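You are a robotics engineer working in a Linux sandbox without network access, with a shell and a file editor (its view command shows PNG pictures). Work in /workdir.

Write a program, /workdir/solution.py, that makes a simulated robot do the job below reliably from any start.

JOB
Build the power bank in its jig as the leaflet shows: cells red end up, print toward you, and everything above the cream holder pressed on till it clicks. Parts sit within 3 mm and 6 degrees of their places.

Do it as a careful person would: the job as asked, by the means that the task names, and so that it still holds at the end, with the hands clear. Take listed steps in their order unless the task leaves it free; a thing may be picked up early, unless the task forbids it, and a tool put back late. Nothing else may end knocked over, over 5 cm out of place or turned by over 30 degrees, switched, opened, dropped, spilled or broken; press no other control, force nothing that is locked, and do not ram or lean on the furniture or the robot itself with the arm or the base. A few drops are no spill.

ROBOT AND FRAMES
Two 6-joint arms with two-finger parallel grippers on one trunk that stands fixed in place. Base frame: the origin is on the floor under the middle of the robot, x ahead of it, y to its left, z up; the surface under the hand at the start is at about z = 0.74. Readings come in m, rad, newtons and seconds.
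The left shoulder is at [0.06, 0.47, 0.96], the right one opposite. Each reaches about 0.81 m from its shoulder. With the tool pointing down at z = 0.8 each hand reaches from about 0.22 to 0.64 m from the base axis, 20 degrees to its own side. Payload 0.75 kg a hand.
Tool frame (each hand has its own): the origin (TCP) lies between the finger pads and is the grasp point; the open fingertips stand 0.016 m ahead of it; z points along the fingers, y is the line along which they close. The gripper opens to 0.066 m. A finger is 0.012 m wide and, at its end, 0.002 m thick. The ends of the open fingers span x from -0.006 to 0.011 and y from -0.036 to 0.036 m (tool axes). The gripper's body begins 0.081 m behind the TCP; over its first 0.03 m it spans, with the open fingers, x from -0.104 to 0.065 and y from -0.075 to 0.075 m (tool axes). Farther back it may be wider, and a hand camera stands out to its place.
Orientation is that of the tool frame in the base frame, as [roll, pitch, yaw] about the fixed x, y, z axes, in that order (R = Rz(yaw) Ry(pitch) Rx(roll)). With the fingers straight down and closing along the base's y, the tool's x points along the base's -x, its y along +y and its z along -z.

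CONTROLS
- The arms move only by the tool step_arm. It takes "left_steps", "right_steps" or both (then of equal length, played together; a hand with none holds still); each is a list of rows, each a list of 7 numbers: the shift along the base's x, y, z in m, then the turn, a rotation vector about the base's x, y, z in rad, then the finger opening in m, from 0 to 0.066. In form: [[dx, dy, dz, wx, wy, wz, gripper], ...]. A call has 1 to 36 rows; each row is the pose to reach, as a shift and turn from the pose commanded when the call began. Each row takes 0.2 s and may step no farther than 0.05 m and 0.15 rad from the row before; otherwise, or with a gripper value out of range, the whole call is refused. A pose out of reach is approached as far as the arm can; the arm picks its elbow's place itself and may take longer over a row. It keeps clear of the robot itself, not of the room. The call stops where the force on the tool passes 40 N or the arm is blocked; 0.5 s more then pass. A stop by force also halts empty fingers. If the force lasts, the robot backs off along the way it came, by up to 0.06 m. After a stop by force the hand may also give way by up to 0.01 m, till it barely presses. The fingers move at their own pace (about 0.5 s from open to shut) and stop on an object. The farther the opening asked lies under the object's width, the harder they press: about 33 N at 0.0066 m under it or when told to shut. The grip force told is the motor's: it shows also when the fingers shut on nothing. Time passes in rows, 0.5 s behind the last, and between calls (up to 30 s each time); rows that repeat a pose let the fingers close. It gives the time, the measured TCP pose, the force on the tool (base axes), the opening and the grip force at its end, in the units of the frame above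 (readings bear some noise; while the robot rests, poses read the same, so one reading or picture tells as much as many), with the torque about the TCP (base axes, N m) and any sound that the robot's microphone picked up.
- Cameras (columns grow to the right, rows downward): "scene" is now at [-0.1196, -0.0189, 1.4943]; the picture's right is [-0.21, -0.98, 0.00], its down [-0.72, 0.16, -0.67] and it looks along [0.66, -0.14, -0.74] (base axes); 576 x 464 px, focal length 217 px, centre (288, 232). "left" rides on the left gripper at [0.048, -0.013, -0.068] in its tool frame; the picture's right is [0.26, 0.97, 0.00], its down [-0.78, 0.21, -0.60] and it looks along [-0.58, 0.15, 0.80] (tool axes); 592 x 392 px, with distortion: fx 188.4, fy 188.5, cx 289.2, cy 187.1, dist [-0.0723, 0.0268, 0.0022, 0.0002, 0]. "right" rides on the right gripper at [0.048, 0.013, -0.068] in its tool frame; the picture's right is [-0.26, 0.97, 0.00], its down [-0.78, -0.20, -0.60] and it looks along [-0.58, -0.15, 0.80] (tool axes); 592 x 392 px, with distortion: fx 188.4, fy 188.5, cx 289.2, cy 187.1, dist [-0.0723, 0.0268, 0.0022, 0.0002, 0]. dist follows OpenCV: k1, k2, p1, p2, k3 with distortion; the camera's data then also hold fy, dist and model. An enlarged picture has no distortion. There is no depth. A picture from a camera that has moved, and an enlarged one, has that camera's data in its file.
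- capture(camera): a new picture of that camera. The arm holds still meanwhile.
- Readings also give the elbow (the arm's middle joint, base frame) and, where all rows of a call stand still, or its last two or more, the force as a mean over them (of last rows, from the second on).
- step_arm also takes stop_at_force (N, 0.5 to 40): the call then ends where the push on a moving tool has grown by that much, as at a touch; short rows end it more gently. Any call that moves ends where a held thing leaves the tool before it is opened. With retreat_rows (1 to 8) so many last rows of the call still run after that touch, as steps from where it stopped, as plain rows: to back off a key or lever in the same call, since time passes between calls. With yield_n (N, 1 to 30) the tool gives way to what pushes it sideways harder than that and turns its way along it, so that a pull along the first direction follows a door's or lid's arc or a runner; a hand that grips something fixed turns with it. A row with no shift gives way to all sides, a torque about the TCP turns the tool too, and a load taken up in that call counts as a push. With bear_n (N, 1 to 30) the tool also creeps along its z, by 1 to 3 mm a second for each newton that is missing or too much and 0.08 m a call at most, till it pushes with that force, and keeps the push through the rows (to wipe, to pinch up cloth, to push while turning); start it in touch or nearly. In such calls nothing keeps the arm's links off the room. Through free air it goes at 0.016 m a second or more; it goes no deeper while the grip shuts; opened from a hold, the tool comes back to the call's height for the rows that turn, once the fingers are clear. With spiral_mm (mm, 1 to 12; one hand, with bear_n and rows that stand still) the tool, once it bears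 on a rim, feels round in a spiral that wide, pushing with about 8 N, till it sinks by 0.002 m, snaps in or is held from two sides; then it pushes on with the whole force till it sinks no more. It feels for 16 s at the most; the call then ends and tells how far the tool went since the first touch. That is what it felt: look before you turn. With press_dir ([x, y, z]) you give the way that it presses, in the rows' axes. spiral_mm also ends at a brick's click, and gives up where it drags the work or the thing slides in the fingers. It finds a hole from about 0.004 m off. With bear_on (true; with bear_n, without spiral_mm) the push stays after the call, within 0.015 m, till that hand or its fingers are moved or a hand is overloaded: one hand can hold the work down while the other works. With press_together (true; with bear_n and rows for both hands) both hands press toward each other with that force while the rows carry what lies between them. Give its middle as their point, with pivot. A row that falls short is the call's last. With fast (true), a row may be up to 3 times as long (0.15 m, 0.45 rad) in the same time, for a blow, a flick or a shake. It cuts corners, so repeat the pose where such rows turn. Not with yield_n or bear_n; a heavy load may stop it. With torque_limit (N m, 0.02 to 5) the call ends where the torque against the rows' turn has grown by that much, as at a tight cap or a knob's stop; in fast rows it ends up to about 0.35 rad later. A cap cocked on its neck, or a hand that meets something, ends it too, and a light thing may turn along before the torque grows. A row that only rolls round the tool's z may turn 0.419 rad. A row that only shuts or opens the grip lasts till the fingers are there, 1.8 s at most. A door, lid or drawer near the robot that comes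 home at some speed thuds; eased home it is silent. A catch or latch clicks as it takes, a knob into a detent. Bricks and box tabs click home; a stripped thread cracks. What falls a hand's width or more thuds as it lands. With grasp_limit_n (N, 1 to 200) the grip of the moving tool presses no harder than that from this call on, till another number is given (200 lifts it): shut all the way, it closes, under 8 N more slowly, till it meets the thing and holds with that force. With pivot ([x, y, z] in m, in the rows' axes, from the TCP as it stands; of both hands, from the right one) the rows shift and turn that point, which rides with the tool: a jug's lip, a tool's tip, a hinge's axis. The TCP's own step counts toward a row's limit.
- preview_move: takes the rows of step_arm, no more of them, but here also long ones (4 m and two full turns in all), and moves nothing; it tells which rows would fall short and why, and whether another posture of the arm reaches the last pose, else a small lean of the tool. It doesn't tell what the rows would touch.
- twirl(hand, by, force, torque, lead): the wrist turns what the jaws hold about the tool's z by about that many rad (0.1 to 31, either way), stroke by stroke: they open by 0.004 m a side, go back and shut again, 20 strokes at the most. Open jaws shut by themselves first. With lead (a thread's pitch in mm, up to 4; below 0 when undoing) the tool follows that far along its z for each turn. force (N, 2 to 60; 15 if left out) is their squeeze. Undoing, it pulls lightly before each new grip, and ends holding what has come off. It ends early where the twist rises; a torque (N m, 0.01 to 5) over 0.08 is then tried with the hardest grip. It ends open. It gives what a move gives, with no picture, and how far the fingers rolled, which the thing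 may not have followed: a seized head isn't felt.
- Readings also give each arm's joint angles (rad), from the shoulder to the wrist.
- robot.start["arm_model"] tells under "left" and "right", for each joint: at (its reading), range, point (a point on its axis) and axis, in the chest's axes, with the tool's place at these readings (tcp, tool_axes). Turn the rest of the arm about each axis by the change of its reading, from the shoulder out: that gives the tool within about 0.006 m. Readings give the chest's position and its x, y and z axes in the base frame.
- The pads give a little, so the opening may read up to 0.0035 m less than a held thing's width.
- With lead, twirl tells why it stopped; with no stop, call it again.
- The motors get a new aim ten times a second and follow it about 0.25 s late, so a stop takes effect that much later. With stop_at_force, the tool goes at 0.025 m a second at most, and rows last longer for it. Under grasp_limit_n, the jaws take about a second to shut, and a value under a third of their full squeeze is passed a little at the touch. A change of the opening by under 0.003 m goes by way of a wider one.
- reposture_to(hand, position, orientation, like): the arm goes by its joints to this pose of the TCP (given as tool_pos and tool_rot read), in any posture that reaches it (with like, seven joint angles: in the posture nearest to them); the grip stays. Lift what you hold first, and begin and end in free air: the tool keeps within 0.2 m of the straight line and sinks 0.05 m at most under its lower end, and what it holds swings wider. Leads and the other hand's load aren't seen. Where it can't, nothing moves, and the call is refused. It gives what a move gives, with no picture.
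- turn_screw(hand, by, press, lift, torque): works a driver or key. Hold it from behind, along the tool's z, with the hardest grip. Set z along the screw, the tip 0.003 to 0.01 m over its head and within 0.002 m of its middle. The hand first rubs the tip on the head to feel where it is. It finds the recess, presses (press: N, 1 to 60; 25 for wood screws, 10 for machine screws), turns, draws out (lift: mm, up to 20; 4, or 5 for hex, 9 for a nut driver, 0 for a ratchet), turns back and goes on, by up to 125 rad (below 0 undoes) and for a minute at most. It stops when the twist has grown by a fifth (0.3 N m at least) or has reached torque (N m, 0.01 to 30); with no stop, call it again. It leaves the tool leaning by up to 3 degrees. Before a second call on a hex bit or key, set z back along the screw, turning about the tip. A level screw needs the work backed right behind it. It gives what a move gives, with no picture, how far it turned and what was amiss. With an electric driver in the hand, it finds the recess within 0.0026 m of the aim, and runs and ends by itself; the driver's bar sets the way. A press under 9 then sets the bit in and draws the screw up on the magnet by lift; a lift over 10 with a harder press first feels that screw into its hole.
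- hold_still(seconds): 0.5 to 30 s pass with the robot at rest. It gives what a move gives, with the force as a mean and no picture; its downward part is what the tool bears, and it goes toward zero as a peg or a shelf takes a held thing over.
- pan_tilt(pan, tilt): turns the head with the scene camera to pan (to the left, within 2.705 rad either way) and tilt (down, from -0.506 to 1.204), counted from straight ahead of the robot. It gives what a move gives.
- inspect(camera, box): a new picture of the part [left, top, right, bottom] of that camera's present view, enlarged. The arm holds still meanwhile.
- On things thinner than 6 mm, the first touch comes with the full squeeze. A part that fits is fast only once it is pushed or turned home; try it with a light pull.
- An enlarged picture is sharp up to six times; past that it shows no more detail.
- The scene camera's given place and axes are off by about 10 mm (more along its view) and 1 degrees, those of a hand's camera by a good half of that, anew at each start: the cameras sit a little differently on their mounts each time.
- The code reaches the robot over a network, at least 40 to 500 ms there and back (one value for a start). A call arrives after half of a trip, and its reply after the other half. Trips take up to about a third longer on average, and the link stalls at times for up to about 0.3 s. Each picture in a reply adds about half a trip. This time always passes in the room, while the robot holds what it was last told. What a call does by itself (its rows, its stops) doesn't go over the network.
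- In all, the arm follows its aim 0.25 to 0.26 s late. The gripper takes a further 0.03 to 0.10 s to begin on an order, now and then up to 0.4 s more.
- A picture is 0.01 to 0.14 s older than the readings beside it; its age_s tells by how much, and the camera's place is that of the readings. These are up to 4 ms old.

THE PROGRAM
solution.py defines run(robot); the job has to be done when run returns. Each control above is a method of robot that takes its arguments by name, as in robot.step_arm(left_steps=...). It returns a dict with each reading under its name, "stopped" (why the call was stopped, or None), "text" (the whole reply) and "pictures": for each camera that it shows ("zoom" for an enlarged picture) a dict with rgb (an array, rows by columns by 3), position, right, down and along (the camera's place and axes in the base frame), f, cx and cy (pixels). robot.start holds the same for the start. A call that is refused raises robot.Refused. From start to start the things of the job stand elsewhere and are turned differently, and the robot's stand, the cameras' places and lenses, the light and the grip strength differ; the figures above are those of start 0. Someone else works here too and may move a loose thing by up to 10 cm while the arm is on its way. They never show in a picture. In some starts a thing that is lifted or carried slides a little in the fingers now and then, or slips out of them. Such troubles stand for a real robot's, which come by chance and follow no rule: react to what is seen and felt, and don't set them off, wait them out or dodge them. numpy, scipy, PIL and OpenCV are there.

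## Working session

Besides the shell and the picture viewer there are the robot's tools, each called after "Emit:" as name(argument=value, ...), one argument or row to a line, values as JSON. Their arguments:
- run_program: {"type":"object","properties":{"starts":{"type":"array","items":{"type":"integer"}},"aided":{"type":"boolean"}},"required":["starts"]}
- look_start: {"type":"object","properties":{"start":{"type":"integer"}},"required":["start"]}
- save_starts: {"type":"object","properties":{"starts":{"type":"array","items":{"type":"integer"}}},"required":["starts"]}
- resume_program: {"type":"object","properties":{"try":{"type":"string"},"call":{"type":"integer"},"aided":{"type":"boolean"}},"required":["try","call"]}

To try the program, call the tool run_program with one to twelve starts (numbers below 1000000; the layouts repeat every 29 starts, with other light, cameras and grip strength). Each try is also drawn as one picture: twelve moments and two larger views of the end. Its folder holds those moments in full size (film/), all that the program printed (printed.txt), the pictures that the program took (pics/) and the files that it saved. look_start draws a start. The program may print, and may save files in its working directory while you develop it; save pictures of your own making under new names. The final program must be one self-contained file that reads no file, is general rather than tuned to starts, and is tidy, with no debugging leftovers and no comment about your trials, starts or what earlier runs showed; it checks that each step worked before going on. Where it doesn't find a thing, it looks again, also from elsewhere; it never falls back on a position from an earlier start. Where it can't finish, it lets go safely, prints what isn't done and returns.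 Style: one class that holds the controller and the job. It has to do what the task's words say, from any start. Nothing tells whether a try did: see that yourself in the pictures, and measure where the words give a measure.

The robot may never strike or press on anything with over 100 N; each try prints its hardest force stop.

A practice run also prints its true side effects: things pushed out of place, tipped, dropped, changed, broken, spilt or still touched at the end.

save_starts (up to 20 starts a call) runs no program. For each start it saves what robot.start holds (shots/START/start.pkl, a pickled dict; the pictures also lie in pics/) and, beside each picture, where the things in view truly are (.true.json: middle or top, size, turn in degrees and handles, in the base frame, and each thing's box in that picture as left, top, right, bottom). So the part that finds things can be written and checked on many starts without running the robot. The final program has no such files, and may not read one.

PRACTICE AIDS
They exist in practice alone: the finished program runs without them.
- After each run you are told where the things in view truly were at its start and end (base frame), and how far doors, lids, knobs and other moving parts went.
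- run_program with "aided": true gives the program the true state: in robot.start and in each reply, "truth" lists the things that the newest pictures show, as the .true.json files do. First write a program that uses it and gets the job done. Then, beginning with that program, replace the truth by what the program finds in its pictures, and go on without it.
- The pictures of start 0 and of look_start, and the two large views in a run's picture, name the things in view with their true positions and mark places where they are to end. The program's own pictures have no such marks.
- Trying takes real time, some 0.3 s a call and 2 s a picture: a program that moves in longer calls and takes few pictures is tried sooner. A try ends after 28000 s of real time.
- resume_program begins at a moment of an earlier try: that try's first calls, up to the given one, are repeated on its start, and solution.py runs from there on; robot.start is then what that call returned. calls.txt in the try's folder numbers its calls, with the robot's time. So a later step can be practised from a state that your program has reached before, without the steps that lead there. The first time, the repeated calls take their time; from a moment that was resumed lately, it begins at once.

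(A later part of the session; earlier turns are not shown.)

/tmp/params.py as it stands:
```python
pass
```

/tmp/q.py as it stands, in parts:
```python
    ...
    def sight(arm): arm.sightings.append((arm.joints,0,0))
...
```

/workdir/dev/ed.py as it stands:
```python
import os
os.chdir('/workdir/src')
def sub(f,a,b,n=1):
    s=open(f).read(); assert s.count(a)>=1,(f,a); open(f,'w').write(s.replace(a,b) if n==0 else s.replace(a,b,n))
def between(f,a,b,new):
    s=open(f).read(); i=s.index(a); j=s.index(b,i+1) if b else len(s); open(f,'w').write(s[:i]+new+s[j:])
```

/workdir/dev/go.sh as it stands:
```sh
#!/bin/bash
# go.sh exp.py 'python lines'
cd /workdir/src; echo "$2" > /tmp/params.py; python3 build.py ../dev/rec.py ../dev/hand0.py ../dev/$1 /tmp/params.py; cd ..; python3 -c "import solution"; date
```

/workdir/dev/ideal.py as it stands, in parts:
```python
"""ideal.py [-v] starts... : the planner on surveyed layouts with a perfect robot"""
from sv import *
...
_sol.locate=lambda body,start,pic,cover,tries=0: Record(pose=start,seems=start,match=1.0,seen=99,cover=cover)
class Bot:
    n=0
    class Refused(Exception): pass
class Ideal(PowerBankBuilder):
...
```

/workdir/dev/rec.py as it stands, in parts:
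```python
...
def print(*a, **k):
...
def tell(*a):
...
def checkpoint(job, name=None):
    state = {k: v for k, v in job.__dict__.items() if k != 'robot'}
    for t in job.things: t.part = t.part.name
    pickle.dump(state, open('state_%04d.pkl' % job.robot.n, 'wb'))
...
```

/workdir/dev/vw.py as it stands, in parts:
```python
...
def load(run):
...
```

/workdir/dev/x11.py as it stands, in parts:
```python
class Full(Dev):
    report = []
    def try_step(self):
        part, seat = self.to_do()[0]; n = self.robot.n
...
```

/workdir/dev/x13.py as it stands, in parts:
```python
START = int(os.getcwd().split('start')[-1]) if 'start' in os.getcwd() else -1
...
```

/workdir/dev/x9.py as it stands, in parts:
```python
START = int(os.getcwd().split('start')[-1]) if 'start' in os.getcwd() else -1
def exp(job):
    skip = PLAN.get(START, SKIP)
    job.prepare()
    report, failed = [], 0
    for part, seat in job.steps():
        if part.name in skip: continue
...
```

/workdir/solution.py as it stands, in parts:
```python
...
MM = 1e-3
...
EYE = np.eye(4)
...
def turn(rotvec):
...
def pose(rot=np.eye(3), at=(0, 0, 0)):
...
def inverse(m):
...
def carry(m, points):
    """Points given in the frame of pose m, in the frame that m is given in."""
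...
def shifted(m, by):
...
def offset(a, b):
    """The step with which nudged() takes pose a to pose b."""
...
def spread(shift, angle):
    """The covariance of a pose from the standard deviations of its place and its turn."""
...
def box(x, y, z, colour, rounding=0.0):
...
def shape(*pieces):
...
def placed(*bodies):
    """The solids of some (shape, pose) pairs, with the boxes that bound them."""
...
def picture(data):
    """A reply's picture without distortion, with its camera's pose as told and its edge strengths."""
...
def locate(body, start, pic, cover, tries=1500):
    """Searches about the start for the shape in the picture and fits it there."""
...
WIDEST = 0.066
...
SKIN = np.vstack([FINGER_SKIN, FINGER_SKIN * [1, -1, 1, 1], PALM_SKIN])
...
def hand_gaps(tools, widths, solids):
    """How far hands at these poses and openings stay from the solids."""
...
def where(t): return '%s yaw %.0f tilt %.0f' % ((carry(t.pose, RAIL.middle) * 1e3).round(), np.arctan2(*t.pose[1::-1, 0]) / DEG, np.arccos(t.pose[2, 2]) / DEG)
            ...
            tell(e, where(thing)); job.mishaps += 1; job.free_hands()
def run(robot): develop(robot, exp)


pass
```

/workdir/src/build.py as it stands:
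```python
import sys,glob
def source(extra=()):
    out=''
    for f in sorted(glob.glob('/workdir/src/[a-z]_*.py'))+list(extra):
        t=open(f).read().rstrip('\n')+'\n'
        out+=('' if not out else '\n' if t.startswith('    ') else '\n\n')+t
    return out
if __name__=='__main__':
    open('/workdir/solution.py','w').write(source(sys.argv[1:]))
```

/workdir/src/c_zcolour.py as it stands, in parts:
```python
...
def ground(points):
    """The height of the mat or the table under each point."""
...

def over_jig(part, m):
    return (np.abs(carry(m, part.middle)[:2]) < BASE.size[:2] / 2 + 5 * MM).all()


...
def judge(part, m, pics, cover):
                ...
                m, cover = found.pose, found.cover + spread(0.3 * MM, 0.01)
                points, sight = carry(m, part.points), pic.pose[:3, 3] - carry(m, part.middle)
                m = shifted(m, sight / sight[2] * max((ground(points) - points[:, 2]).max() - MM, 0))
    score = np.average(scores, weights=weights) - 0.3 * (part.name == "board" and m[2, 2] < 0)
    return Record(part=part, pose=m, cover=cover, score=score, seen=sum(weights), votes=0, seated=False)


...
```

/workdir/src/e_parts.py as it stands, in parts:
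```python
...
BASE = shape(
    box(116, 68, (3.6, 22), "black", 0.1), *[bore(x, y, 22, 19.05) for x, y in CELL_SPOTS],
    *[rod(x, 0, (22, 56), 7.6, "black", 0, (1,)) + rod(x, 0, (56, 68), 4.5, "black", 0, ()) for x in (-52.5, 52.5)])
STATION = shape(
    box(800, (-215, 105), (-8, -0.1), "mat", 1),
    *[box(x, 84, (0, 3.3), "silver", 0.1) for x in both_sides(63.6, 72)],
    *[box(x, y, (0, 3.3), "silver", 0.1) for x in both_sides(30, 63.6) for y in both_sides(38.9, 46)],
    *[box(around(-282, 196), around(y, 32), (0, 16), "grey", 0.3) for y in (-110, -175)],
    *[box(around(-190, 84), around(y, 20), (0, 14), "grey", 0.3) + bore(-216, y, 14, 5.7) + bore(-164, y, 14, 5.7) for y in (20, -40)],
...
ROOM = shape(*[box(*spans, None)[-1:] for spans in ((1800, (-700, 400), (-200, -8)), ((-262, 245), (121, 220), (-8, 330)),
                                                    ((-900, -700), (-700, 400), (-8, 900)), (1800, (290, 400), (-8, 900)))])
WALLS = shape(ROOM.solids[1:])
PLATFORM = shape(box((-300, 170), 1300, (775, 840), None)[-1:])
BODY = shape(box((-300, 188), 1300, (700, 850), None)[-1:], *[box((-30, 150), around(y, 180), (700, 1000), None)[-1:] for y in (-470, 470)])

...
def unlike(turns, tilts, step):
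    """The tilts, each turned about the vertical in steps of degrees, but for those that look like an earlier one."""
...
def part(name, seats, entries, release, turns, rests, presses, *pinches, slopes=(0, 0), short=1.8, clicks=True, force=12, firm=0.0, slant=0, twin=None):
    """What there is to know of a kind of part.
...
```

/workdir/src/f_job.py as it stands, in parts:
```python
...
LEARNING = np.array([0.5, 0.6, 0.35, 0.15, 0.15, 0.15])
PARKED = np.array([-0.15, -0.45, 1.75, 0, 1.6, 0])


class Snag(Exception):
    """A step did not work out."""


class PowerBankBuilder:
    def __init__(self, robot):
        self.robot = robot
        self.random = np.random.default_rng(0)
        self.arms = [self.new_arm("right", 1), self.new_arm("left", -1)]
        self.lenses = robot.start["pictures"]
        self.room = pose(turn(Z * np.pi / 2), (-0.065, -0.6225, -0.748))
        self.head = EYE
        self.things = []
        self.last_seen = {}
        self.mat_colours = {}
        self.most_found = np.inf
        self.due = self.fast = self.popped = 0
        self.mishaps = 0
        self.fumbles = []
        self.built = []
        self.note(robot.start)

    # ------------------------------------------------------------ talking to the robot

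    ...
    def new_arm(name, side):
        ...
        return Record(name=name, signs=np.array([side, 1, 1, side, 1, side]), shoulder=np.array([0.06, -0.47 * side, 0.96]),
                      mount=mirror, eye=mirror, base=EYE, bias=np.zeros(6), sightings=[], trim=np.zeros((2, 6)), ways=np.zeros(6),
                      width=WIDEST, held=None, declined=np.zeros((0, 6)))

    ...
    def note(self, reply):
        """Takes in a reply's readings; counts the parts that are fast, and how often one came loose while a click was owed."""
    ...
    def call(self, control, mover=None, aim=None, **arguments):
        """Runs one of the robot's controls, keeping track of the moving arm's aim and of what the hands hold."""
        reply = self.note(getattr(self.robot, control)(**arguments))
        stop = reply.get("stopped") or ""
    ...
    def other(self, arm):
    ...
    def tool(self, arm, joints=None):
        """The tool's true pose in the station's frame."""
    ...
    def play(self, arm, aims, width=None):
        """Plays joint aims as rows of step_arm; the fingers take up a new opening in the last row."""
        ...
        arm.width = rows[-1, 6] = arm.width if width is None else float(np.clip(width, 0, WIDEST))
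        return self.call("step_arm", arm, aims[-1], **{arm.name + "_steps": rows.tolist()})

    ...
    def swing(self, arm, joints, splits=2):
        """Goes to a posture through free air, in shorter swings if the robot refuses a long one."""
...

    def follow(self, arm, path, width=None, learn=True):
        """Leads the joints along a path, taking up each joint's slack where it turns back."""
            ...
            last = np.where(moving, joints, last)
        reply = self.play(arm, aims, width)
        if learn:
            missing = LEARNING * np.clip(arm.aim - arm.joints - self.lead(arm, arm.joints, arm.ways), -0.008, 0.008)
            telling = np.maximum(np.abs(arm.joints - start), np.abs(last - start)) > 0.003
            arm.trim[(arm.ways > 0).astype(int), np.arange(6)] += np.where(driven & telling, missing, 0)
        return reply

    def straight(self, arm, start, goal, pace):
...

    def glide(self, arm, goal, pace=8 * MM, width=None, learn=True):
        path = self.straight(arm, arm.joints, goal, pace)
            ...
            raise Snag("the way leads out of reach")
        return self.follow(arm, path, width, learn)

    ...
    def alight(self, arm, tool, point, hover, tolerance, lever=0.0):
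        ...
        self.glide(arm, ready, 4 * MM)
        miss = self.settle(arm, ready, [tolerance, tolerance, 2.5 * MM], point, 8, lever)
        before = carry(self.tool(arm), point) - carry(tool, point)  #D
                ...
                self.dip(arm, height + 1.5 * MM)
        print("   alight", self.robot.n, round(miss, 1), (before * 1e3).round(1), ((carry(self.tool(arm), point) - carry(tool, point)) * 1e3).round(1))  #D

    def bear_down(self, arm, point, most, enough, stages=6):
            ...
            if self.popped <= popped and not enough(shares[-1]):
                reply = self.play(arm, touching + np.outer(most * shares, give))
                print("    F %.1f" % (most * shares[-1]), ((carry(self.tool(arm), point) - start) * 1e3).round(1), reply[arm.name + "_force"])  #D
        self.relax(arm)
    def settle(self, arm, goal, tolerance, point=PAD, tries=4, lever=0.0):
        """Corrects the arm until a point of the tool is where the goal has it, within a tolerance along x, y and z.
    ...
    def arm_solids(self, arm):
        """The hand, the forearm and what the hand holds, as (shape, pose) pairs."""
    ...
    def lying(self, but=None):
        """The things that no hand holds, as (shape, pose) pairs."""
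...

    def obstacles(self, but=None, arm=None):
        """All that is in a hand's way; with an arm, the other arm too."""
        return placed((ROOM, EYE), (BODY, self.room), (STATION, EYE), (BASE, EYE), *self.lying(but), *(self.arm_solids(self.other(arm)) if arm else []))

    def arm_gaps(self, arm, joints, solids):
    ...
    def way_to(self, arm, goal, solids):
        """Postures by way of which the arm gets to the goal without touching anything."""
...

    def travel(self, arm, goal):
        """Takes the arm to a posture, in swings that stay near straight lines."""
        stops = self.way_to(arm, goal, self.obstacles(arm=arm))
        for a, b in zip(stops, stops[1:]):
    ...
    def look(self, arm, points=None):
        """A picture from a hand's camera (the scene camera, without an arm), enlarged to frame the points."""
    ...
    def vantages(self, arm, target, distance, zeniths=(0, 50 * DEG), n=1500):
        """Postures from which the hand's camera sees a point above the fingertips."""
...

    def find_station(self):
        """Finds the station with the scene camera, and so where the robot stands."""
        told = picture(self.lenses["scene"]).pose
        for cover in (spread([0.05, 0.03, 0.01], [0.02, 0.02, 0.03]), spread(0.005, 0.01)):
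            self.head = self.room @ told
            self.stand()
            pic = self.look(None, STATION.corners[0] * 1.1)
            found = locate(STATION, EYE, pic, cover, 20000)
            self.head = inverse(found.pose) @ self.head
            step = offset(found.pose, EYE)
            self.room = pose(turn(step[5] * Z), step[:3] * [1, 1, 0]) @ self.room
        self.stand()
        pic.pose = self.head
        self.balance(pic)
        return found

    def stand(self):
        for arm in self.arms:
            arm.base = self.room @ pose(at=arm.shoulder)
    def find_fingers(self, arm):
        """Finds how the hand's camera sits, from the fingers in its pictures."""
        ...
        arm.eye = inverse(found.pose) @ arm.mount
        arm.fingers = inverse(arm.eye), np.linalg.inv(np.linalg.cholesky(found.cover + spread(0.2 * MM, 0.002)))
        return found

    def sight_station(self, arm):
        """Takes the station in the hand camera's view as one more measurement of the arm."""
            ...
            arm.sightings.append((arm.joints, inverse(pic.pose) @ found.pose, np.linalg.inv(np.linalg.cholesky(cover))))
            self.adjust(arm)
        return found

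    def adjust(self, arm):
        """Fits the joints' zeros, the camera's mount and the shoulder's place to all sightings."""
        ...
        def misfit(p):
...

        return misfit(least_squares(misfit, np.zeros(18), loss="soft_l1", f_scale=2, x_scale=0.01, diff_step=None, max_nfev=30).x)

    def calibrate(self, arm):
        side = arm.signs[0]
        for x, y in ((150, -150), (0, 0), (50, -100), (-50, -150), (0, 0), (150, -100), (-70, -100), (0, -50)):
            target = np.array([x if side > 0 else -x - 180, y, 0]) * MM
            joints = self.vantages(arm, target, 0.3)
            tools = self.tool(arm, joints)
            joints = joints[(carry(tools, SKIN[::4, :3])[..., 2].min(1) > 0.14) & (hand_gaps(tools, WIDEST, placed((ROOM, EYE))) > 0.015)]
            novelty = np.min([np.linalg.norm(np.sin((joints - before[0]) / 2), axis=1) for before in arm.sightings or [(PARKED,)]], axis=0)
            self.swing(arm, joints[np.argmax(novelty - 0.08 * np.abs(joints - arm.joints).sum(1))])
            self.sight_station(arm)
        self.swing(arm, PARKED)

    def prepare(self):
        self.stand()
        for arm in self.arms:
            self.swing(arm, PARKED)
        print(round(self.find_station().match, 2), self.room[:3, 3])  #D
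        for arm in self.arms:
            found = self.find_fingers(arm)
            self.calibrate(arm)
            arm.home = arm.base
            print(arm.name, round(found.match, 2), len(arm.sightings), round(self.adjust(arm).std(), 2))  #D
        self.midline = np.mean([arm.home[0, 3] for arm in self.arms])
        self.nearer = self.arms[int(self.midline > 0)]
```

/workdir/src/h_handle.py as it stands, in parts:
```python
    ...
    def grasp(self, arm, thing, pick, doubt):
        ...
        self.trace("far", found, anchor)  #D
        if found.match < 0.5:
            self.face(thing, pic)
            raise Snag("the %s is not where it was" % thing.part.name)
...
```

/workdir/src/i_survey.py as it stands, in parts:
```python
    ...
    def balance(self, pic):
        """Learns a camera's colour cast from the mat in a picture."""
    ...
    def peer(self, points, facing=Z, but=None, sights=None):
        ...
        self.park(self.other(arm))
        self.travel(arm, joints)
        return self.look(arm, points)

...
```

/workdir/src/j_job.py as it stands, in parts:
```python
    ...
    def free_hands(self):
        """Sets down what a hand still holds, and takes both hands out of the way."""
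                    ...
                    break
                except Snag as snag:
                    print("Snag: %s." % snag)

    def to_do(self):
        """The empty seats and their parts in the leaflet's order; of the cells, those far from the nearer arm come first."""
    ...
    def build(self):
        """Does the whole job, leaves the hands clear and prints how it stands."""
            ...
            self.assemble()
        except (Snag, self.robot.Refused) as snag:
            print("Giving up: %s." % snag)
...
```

```bash
cd /workdir/dev; for f in ../runs/0{28,29,3[0-7]}_*/log.txt; do grep -m3 -E "^(0\.[0-9]+ \[|right 0|left 0)" $f | tr '\n' ' ' | cut -c1-80; echo; done 2>/dev/null | grep . | sort | awk 'NR<=6 || NR%8==0'; grep -h -E "^(right|left) 0" ../runs/0{28,29,3[0-7]}_*/log.txt | sort -k2 | head -3;  grep -h -E "^(right|left) 0" ../runs/0{28,29,3[0-7]}_*/log.txt | sort -k3 | head -3; cat hand0.py | head -12; cat sm.py lk.py
```

```text
0.62 [-0.057 -0.613 -0.748] right 0.96 8 0.47 left 0.93 8 0.74 
0.62 [-0.057 -0.613 -0.748] right 0.96 8 0.49 left 0.9 8 0.67 
0.63 [-0.052 -0.627 -0.748] right 0.95 8 0.6 left 0.77 8 0.5 
0.63 [-0.052 -0.627 -0.748] right 0.95 8 0.61 left 0.76 8 0.42 
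0.63 [-0.052 -0.627 -0.748] right 0.95 8 0.61 left 0.78 8 0.53 
0.63 [-0.052 -0.627 -0.748] right 0.95 8 0.62 left 0.77 8 0.5 
0.66 [-0.064 -0.613 -0.748] right 0.94 8 0.55 left 0.93 8 0.55 
0.67 [-0.058 -0.643 -0.748] right 0.92 8 0.71 left 0.9 8 2.06 
0.69 [-0.066 -0.616 -0.748] right 0.95 8 0.56 left 0.91 8 0.51 
0.71 [-0.047 -0.633 -0.748] right 0.92 8 0.68 left 0.91 8 0.62 
0.71 [-0.055 -0.627 -0.748] right 0.96 8 0.55 left 0.82 8 0.48 
0.71 [-0.058 -0.62  -0.748] right 0.94 8 0.76 left 0.92 8 0.55 
0.71 [-0.072 -0.632 -0.748] right 0.96 8 0.43 left 0.95 8 0.57 
0.72 [-0.055 -0.624 -0.748] right 0.95 8 0.64 left 0.9 8 0.45 
left 0.76 8 0.42
left 0.77 8 0.5
left 0.77 8 0.5
left 0.76 8 0.42
right 0.96 8 0.43
right 0.96 8 0.43
def new_thing(part, m): return Record(part=part, pose=m, mishaps=0, seated=False)
def rough0(job):
    def at(part, x, y, z, yaw, rest=UPRIGHT):
        m = pose(turn(Z * np.pi / 2), (-0.065, -0.6225, -0.748)) @ pose(turn(Z * yaw * DEG), (x, y, z)) @ rest
        return new_thing(part, m @ pose(at=-part.middle))
    T = [at(CELL, *c, 0) for c in ((.448,.295,.7805),(.448,.243,.7805),(.448,.191,.7805),(.374,.163,.7725),(.546,.315,.7805),(.513,.243,.7805),(.513,.191,.7805),(.513,.139,.7805))]
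    T += [at(HOLDER,.653,.305,.762,123), at(RAIL,.599,.088,.7605,-146), at(RAIL,.41,.046,.754,97,ON_FRONT), at(BOARD,.5,.022,.7605,-90), at(DISPLAY,.501,-.138,.756,88),
          at(SHELL,.594,-.244,.792,44), at(LID,.376,-.318,.755,83), at(BUTTON,.453,-.2,.755,0), at(PLUG,.575,-.335,.758,0), at(PLUG,.535,.07,.758,0), at(PLUG,.33,-.17,.7445,0,ON_FRONT)]
    return T
"""sm.py run [parts] : one line per step of each start"""
import re,glob,sys
run=sys.argv[1]; parts=sys.argv[2].split(',') if len(sys.argv)>2 else None; only=sys.argv[3].split(',') if len(sys.argv)>3 else None
for f in sorted(glob.glob('/workdir/runs/%s_start*/log.txt'%run),key=lambda f:int(f.split('start')[1].split('/')[0])):
    k=f.split('start')[1].split('/')[0]; rows=[]
    if only and k not in only: continue
    for l in open(f):
        l=l.rstrip()
        if l.startswith('== '): rows.append([l.split()[1],'@'+(re.search(r'call (\d+)',l) or [0,''])[1]]); continue
        if not rows: continue
        o=rows[-1]; nums=lambda s:[float(x) for x in s.split()]
        if m:=re.match(r'  start (\S+)( \w)?',l): o.append('P'+m[1]+(m[2] or '').strip())
        elif m:=re.match(r'  move \w+ (\w+) (\S+)',l): o.append(m[1]+(m[2] if m[1]=='seat' else ''))
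        elif m:=re.match(r'   peck \d+ \[.*?\] (\S+) \[.*?\] \[(.*?)\]',l): o.append('k%.0f'%nums(m[2])[2]+('!' if float(m[1])>2.5 else ''))
        elif m:=re.match(r'   (sunk|jab \d+) \[(.*?)\]',l): o.append(m[1][0]+'%.1f'%nums(m[2])[2])
        elif m:=re.match(r'   seated (\S+) \[(.*?)\]',l): o.append('S%.1f'%nums(m[2])[2]+('?' if float(m[1])<.5 else ''))
        elif m:=re.match(r'   press (\w+)',l): o.append('p:'+m[1][:2])
        elif m:=re.match(r'  SOUND \d+ heard (.*)',l): o.append('<%s>'%m[1].replace(' ',''))
        elif l.startswith('Snag'): o.append('[%s]'%l[6:-1].replace('the ',''))
        elif l.startswith('  STOPPED'): o.append('STOP')
        elif m:=re.match(r'  (blocker|shove) (.*)',l): o.append('{%s %s}'%(m[1],m[2][:30]))
    for o in rows:
        if not parts or o[0] in parts: print(k,' '.join(o)[:int(sys.argv[4]) if len(sys.argv)>4 else 420])
"""lk.py run cols scale n n n : views with the believed things drawn in"""
from vw import *
import os
run,cols,sc=sys.argv[1],int(sys.argv[2]),float(sys.argv[3]); L,V=load(run); ims=[]; ns=sorted(V)
for a in sys.argv[4:]:
    plain=a.endswith('p'); n=int(a.rstrip('p')); n=min(ns,key=lambda k:abs(k-n)); p=view(V[n]); nxt=[k for k in ns if k>n]
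    job=job_from('%s/state_%04d.pkl'%(run,n))
    im=draw(p,*([] if plain else [(t.part.shape,t.pose) for t in job.things]),gamma=.75,scale=sc); cv2.putText(im,'%d %s'%(n,V[n]['arm']),(4,16),0,.55,(0,255,255),1); ims.append(im)
tile(ims,cols,'/workdir/pics/a.png')
```

```bash
cd /workdir/dev; cat > /tmp/e.py <<'EOF'
from ed import *
sub('e_parts.py', "WALLS = shape(ROOM.solids[1:])\n", "WALLS = shape(ROOM.solids[1:])\nHEADROOM = shape(box(1400, (-450, 180), (-200, 92), None)[-1:])\n")
sub('f_job.py', '''    def obstacles(self, but=None, arm=None):
        """All that is in a hand's way; with an arm, the other arm too."""
        return placed((ROOM, EYE), (BODY, self.room), (STATION, EYE), (BASE, EYE), *self.lying(but), *(self.arm_solids(self.other(arm)) if arm else []))
''', '''    def obstacles(self, but=None, arm=None, wary=False):
        """All that is in a hand's way; with an arm, the other arm too, and if wary, all room that unknown things may take up."""
        more = (self.arm_solids(self.other(arm)) if arm else []) + [(HEADROOM, EYE)] * wary
        return placed((ROOM, EYE), (BODY, self.room), (STATION, EYE), (BASE, EYE), *self.lying(but), *more)
''')
sub('f_job.py', "    def travel(self, arm, goal):", "    def travel(self, arm, goal, wary=False):")
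sub('f_job.py', "self.way_to(arm, goal, self.obstacles(arm=arm))", "self.way_to(arm, goal, self.obstacles(arm=arm, wary=wary))")
sub('i_survey.py', "        self.travel(arm, joints)\n        return self.look(arm, points)", "        self.travel(arm, joints, wary=True)\n        return self.look(arm, points)")
between('f_job.py', "    def find_station(self):", "    def stand(self):", '''    def find_station(self):
        """Finds the station with the scene camera, and so where the robot stands; tells whether it is plainly there."""
        told, self.room = picture(self.scene).pose, FACING
        for cover in (spread([0.05, 0.03, 0.01], [0.02, 0.02, 0.03]), spread(0.005, 0.01)):
            self.head = self.room @ told
            self.stand()
            pic = self.look(None, STATION.corners[0] * 1.1)
            found = locate(STATION, EYE, pic, cover, 20000)
            self.head = inverse(found.pose) @ self.head
            step = offset(found.pose, EYE)
            self.room = pose(turn(step[5] * Z), step[:3] * [1, 1, 0]) @ self.room
        self.stand()
        pic.pose, self.mat_colours = self.head, {}
        self.balance(pic)
        print(round(found.match, 2), self.room[:3, 3])  #D
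        return found.match > 0.5

''')
sub('f_job.py', "told, self.room = picture(self.scene).pose, FACING", 'told, self.room = picture(self.lenses["scene"]).pose, FACING')
sub('f_job.py', "PARKED = np.array([-0.15, -0.45, 1.75, 0, 1.6, 0])\n", """PARKED = np.array([-0.15, -0.45, 1.75, 0, 1.6, 0])
# The robot's frame in that of a station right before it, from where the search for the station sets out.
FACING = pose(turn(Z * np.pi / 2), (-0.065, -0.6225, -0.748))
# Where a hand's camera looks to measure its arm, for the right arm.
LANDMARKS = ((150, -150), (0, 0), (50, -100), (-50, -150), (0, 0), (150, -100), (-70, -100), (0, -50))
""")
between('f_job.py', "    def __init__(self, robot):", "    # ------------------------------------------------------------ talking", '''    def __init__(self, robot):
        self.robot = robot
        self.setbacks = (Snag, robot.Refused, ValueError)
        self.random = np.random.default_rng(0)
        self.arms = [self.new_arm("right", 1), self.new_arm("left", -1)]
        self.lenses = dict(robot.start["pictures"])
        self.room, self.head = FACING, EYE
        self.midline, self.nearer = 0.0, self.arms[0]
        self.things, self.built, self.fumbles = [], [], []
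        self.last_seen, self.mat_colours = {}, {}
        self.most_found = np.inf
        self.due = self.fast = self.popped = self.mishaps = 0
        self.note(robot.start)
        for arm in self.arms:
            arm.aim = arm.joints

''')
sub('f_job.py', "mount=mirror, eye=mirror, base=EYE, bias", "mount=mirror, eye=mirror, base=EYE, home=EYE, bias")
sub('f_job.py', """found.cover + spread(0.2 * MM, 0.002)))
        return found
""", """found.cover + spread(0.2 * MM, 0.002)))
        print(arm.name, round(found.match, 2))  #D
""")
sub('f_job.py', """            self.adjust(arm)
        return found
""", """            self.adjust(arm)
""")
sub('f_job.py', "        return misfit(least_squares(misfit, np.zeros(18), loss=\"soft_l1\", f_scale=2, x_scale=0.01, diff_step=None, max_nfev=30).x)",
 "        misfit(least_squares(misfit, np.zeros(18), loss=\"soft_l1\", f_scale=2, x_scale=0.01, max_nfev=30).x)")
between('f_job.py', "    def calibrate(self, arm):", None, '''    def calibrate(self, arm):
        """Measures an arm by looking at the station from postures that are all unlike."""
        self.find_fingers(arm)
        for x, y in 2 * LANDMARKS:
            if len(arm.sightings) < len(LANDMARKS):
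                joints = self.vantages(arm, np.array([x if arm.signs[0] > 0 else -x - 180, y, 0]) * MM, 0.3)
                tools = self.tool(arm, joints)
                joints = joints[(carry(tools, SKIN[::4, :3])[..., 2].min(1) > 0.14) & (hand_gaps(tools, WIDEST, placed((ROOM, EYE))) > 0.015)]
                novelty = np.min([np.linalg.norm(np.sin((joints - before[0]) / 2), axis=1) for before in arm.sightings or [(PARKED,)]], axis=0)
                with suppress(Snag):
                    self.travel(arm, joints[np.argmax(novelty - 0.08 * np.abs(joints - arm.joints).sum(1))], wary=True)
                    self.sight_station(arm)
        print(arm.name, len(arm.sightings), "sightings", self.robot.n)  #D
        if len(arm.sightings) < len(LANDMARKS) / 2:
            raise Snag("the %s hand's camera does not find the station" % arm.name)
        self.travel(arm, PARKED, wary=True)
        arm.home = arm.base

    def prepare(self):
        """Finds the station, with the head turned if need be, and measures both arms against it."""
        self.stand()
        for arm in self.arms:
            self.swing(arm, PARKED)
        glances = [-0.1, 0.25, -0.45]
        while not self.find_station():
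            if not glances:
                raise Snag("the jig is not to be seen")
            self.call("pan_tilt", pan=glances.pop(0), tilt=0.85)
            self.lenses["scene"] = self.call("capture", camera="scene")["pictures"]["scene"]
        for arm in self.arms:
            self.calibrate(arm)
        self.midline = np.mean([arm.home[0, 3] for arm in self.arms])
        self.nearer = self.arms[int(self.midline > 0)]
''')
# debug-only variables
sub('f_job.py', "        miss = self.settle(arm, ready, [tolerance", "        self.settle(arm, ready, [tolerance")
sub('f_job.py', 'print("   alight", self.robot.n, round(miss, 1), ', 'print("   alight", self.robot.n, ')
sub('f_job.py', "                reply = self.play(arm, touching", "                self.play(arm, touching")
sub('f_job.py', 'reply[arm.name + "_force"])  #D', 'self.robot.last[arm.name + "_force"])  #D')
sub('f_job.py', "        reply = self.play(arm, aims, width)\n", "        self.play(arm, aims, width)\n")
sub('f_job.py', "np.where(driven & telling, missing, 0)\n        return reply\n", "np.where(driven & telling, missing, 0)\n")
sub('f_job.py', "        return self.follow(arm, path, width, learn)", "        self.follow(arm, path, learn)")
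sub('f_job.py', "def glide(self, arm, goal, pace=8 * MM, width=None, learn=True):", "def glide(self, arm, goal, pace=8 * MM, learn=True):")
sub('f_job.py', "def follow(self, arm, path, width=None, learn=True):", "def follow(self, arm, path, learn=True):")
sub('f_job.py', "        self.play(arm, aims, width)\n", "        self.play(arm, aims)\n")
sub('f_job.py', '        return self.call("step_arm"', '        self.call("step_arm"')
sub('h_handle.py', "reply = self.", "self.", 0)
sub('h_handle.py', 'reply[arm.name + "_force"]', 'self.robot.last[arm.name + "_force"]', 0)
# a thing can't lie under the ground
sub('c_zcolour.py', '''def over_jig(part, m):''', '''def sunk(part, m):
    """How far a part at this pose would reach into the mat or the table."""
    points = carry(m, part.points)
    return (ground(points) - points[:, 2]).max()


def over_jig(part, m):''')
sub('c_zcolour.py', '''                points, sight = carry(m, part.points), pic.pose[:3, 3] - carry(m, part.middle)
                m = shifted(m, sight / sight[2] * max((ground(points) - points[:, 2]).max() - MM, 0))
''', '''                sight = pic.pose[:3, 3] - carry(m, part.middle)
                m = shifted(m, sight / sight[2] * max(sunk(part, m) - MM, 0))
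''')
sub('h_handle.py', "        if found.match < 0.5:\n            self.face", "        if found.match < 0.5 or sunk(thing.part, found.pose) > 6 * MM:\n            self.face")
sub('j_job.py', "except Snag as snag:", "except self.setbacks as snag:", 0)
sub('j_job.py', "except (Snag, self.robot.Refused) as snag:", "except self.setbacks as snag:")
sub('j_job.py', '''            print("Snag: %s." % snag)
            self.free_hands()''', '''            print("Snag: %s." % snag)
            if not isinstance(snag, Snag): tell(traceback.format_exc()[-600:])  #D
            self.free_hands()''')
open('k_run.py','w').write('''def run(robot):
    PowerBankBuilder(robot).build()
''')
open('build.py','w').write('''import sys,glob,re
def source(extra=()):
    out=''
    for f in sorted(glob.glob('/workdir/src/[a-z]_*.py'))+list(extra):
        t=open(f).read().rstrip('\\n')+'\\n'
        out+=('' if not out else '\\n' if t.startswith('    ') else '\\n\\n')+t
    return out
if __name__=='__main__':
    text=source(sys.argv[1:])
    if len(sys.argv)==1: text=''.join(l for l in text.splitlines(True) if not l.rstrip().endswith('#D'))
    open('/workdir/solution.py','w').write(text)
''')
os.chdir('/workdir/dev')
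sub('rec.py', "if k != 'robot'}", "if k not in ('robot', 'lenses', 'setbacks')}")
sub('ideal.py', "class Bot:\n    n=0\n", "class Bot:\n    n=0; last={'left_force':0,'right_force':0}\n")
EOF
./py /tmp/e.py; grep -n "reply\|glide(.*width" ../src/[f-j]*.py | cut -c1-150; cat > seg.sh <<'EOF'
seg () { awk -v a="call $2 " -v b="call $3 " 'index($0,a){f=1} index($0,b){f=0} f' /workdir/runs/$1/log.txt | grep -v vote | cut -c1-${4:-140}; }
EOF
cat > hist.py <<'EOF'
"""hist.py RUN word,word a b : changes of the true things (station-like mm) between two calls"""
import pickle,sys,numpy as np
run,words,a,b=sys.argv[1],sys.argv[2].split(','),int(sys.argv[3]),int(sys.argv[4])
L,V=pickle.load(open('/workdir/runs/%s/log.pkl'%run,'rb')); y0=.035 if int(run.split('start')[1])%29 in (9,27) else -.065; seen=[]
for e in L:
    for t in e.get('truth',[]) if a<=e['n']<=b else []:
        if any(w in t['name'] for w in words):
            c=t['centre']; key=np.array([(y0-c[1])*1e3,(c[0]-.6225)*1e3,(c[2]-.748)*1e3,t.get('yaw',0)/3,t.get('tilt',0)/3])
            if not any(n==t['name'] and np.abs(k-key).max()<1.2 for n,k in seen):
                seen.append((t['name'],key)); print(e['n'],t['name'].split()[-1],key[:3].round(1),'yaw %.0f tilt %.0f'%(t.get('yaw',0)+90,t.get('tilt',0)))
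EOF
cd ../src; python3 build.py; cd ..; python3 -c "import solution"; grep -n "#D\|print(" solution.py; wc solution.py
```

```text
../src/f_job.py:46:    def note(self, reply):
../src/f_job.py:47:        """Takes in a reply's readings; counts the parts that are fast, and how often one came loose while a click was owed."""
../src/f_job.py:48:        heard = reply.get("heard") or ""
../src/f_job.py:52:            if arm.name + "_tool_pos" in reply:
../src/f_job.py:53:                rot = Rotation.from_euler("xyz", reply[arm.name + "_tool_rot"]).as_matrix()
../src/f_job.py:54:                arm.counted = np.array(reply[arm.name + "_joint angles"])[READ] * arm.signs
../src/f_job.py:55:                arm.joints = joints_for(pose(rot, reply[arm.name + "_tool_pos"] - arm.shoulder), arm.counted, 0.08 * MM, 0.002)
../src/f_job.py:56:                arm.opening = reply[arm.name + "_gripper_width"]
../src/f_job.py:59:        return reply
../src/f_job.py:63:        reply = self.note(getattr(self.robot, control)(**arguments))
../src/f_job.py:64:        stop = reply.get("stopped") or ""
../src/f_job.py:65:        halted, short = "commanded pose is now" in stop, any("out of reach" in key for key in reply)
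../src/f_job.py:78:        return reply
2324:                    print("Snag: %s." % snag)
2340:            print("Snag: %s." % snag)
2365:            print("Giving up: %s." % snag)
2368:            print("Not done: no %s in place." % ", ".join(part.name for part, _ in self.to_do()))
2370:            print("Not done: %d of the parts in place did not click." % self.owed)
2372:            print("The power bank is built.")
  2376  17521 139004 solution.py
```

```bash
cd /workdir/dev; cat > /tmp/e.py <<'EOF'
s=open('/workdir/dev/x11.py').read()
s=s.replace("class Full(Dev):\n    report = []\n","""START = int(os.getcwd().split('start')[-1]) if 'start' in os.getcwd() else -1
class Full(Dev):
    report = []
    def find_station(self):
        return super().find_station() and (START != 58 or self.robot.n > 5)
""")
open('/workdir/dev/x11.py','w').write(s)
EOF
./py /tmp/e.py; ls ../runs/02[89]*/final.pkl | tr '\n' ' '; timeout 400 ./py ideal.py rail plug button 10; cp -r ../src src_041; ./go.sh x11.py "LIMIT=2200"
```

```text
../runs/028_start0/final.pkl ../runs/028_start1/final.pkl ../runs/028_start3/final.pkl ../runs/028_start6/final.pkl ../runs/028_start7/final.pkl ../runs/028_start8/final.pkl ../runs/028_start9/final.pkl ../runs/029_start10/final.pkl ../runs/029_start13/final.pkl ../runs/029_start14/final.pkl ../runs/029_start17/final.pkl ../runs/029_start18/final.pkl ../runs/029_start8/final.pkl 10 calls 371 cpu 59 ra:[40,16]Pl,[-25,75]Tr,I2 ra:[41,2]Pr18,[-1,67]Tl14,[-43,63]Tr,I3 bu:Pr,I6 pl:Pr,I2,!!the plug does not enter its seat!! pl:Pr,Tl,Tr,I1,!!the plug does not enter its seat!! pl:Pr23,I11,!!the plug does not enter its seat!!
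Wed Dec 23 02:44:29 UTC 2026
```

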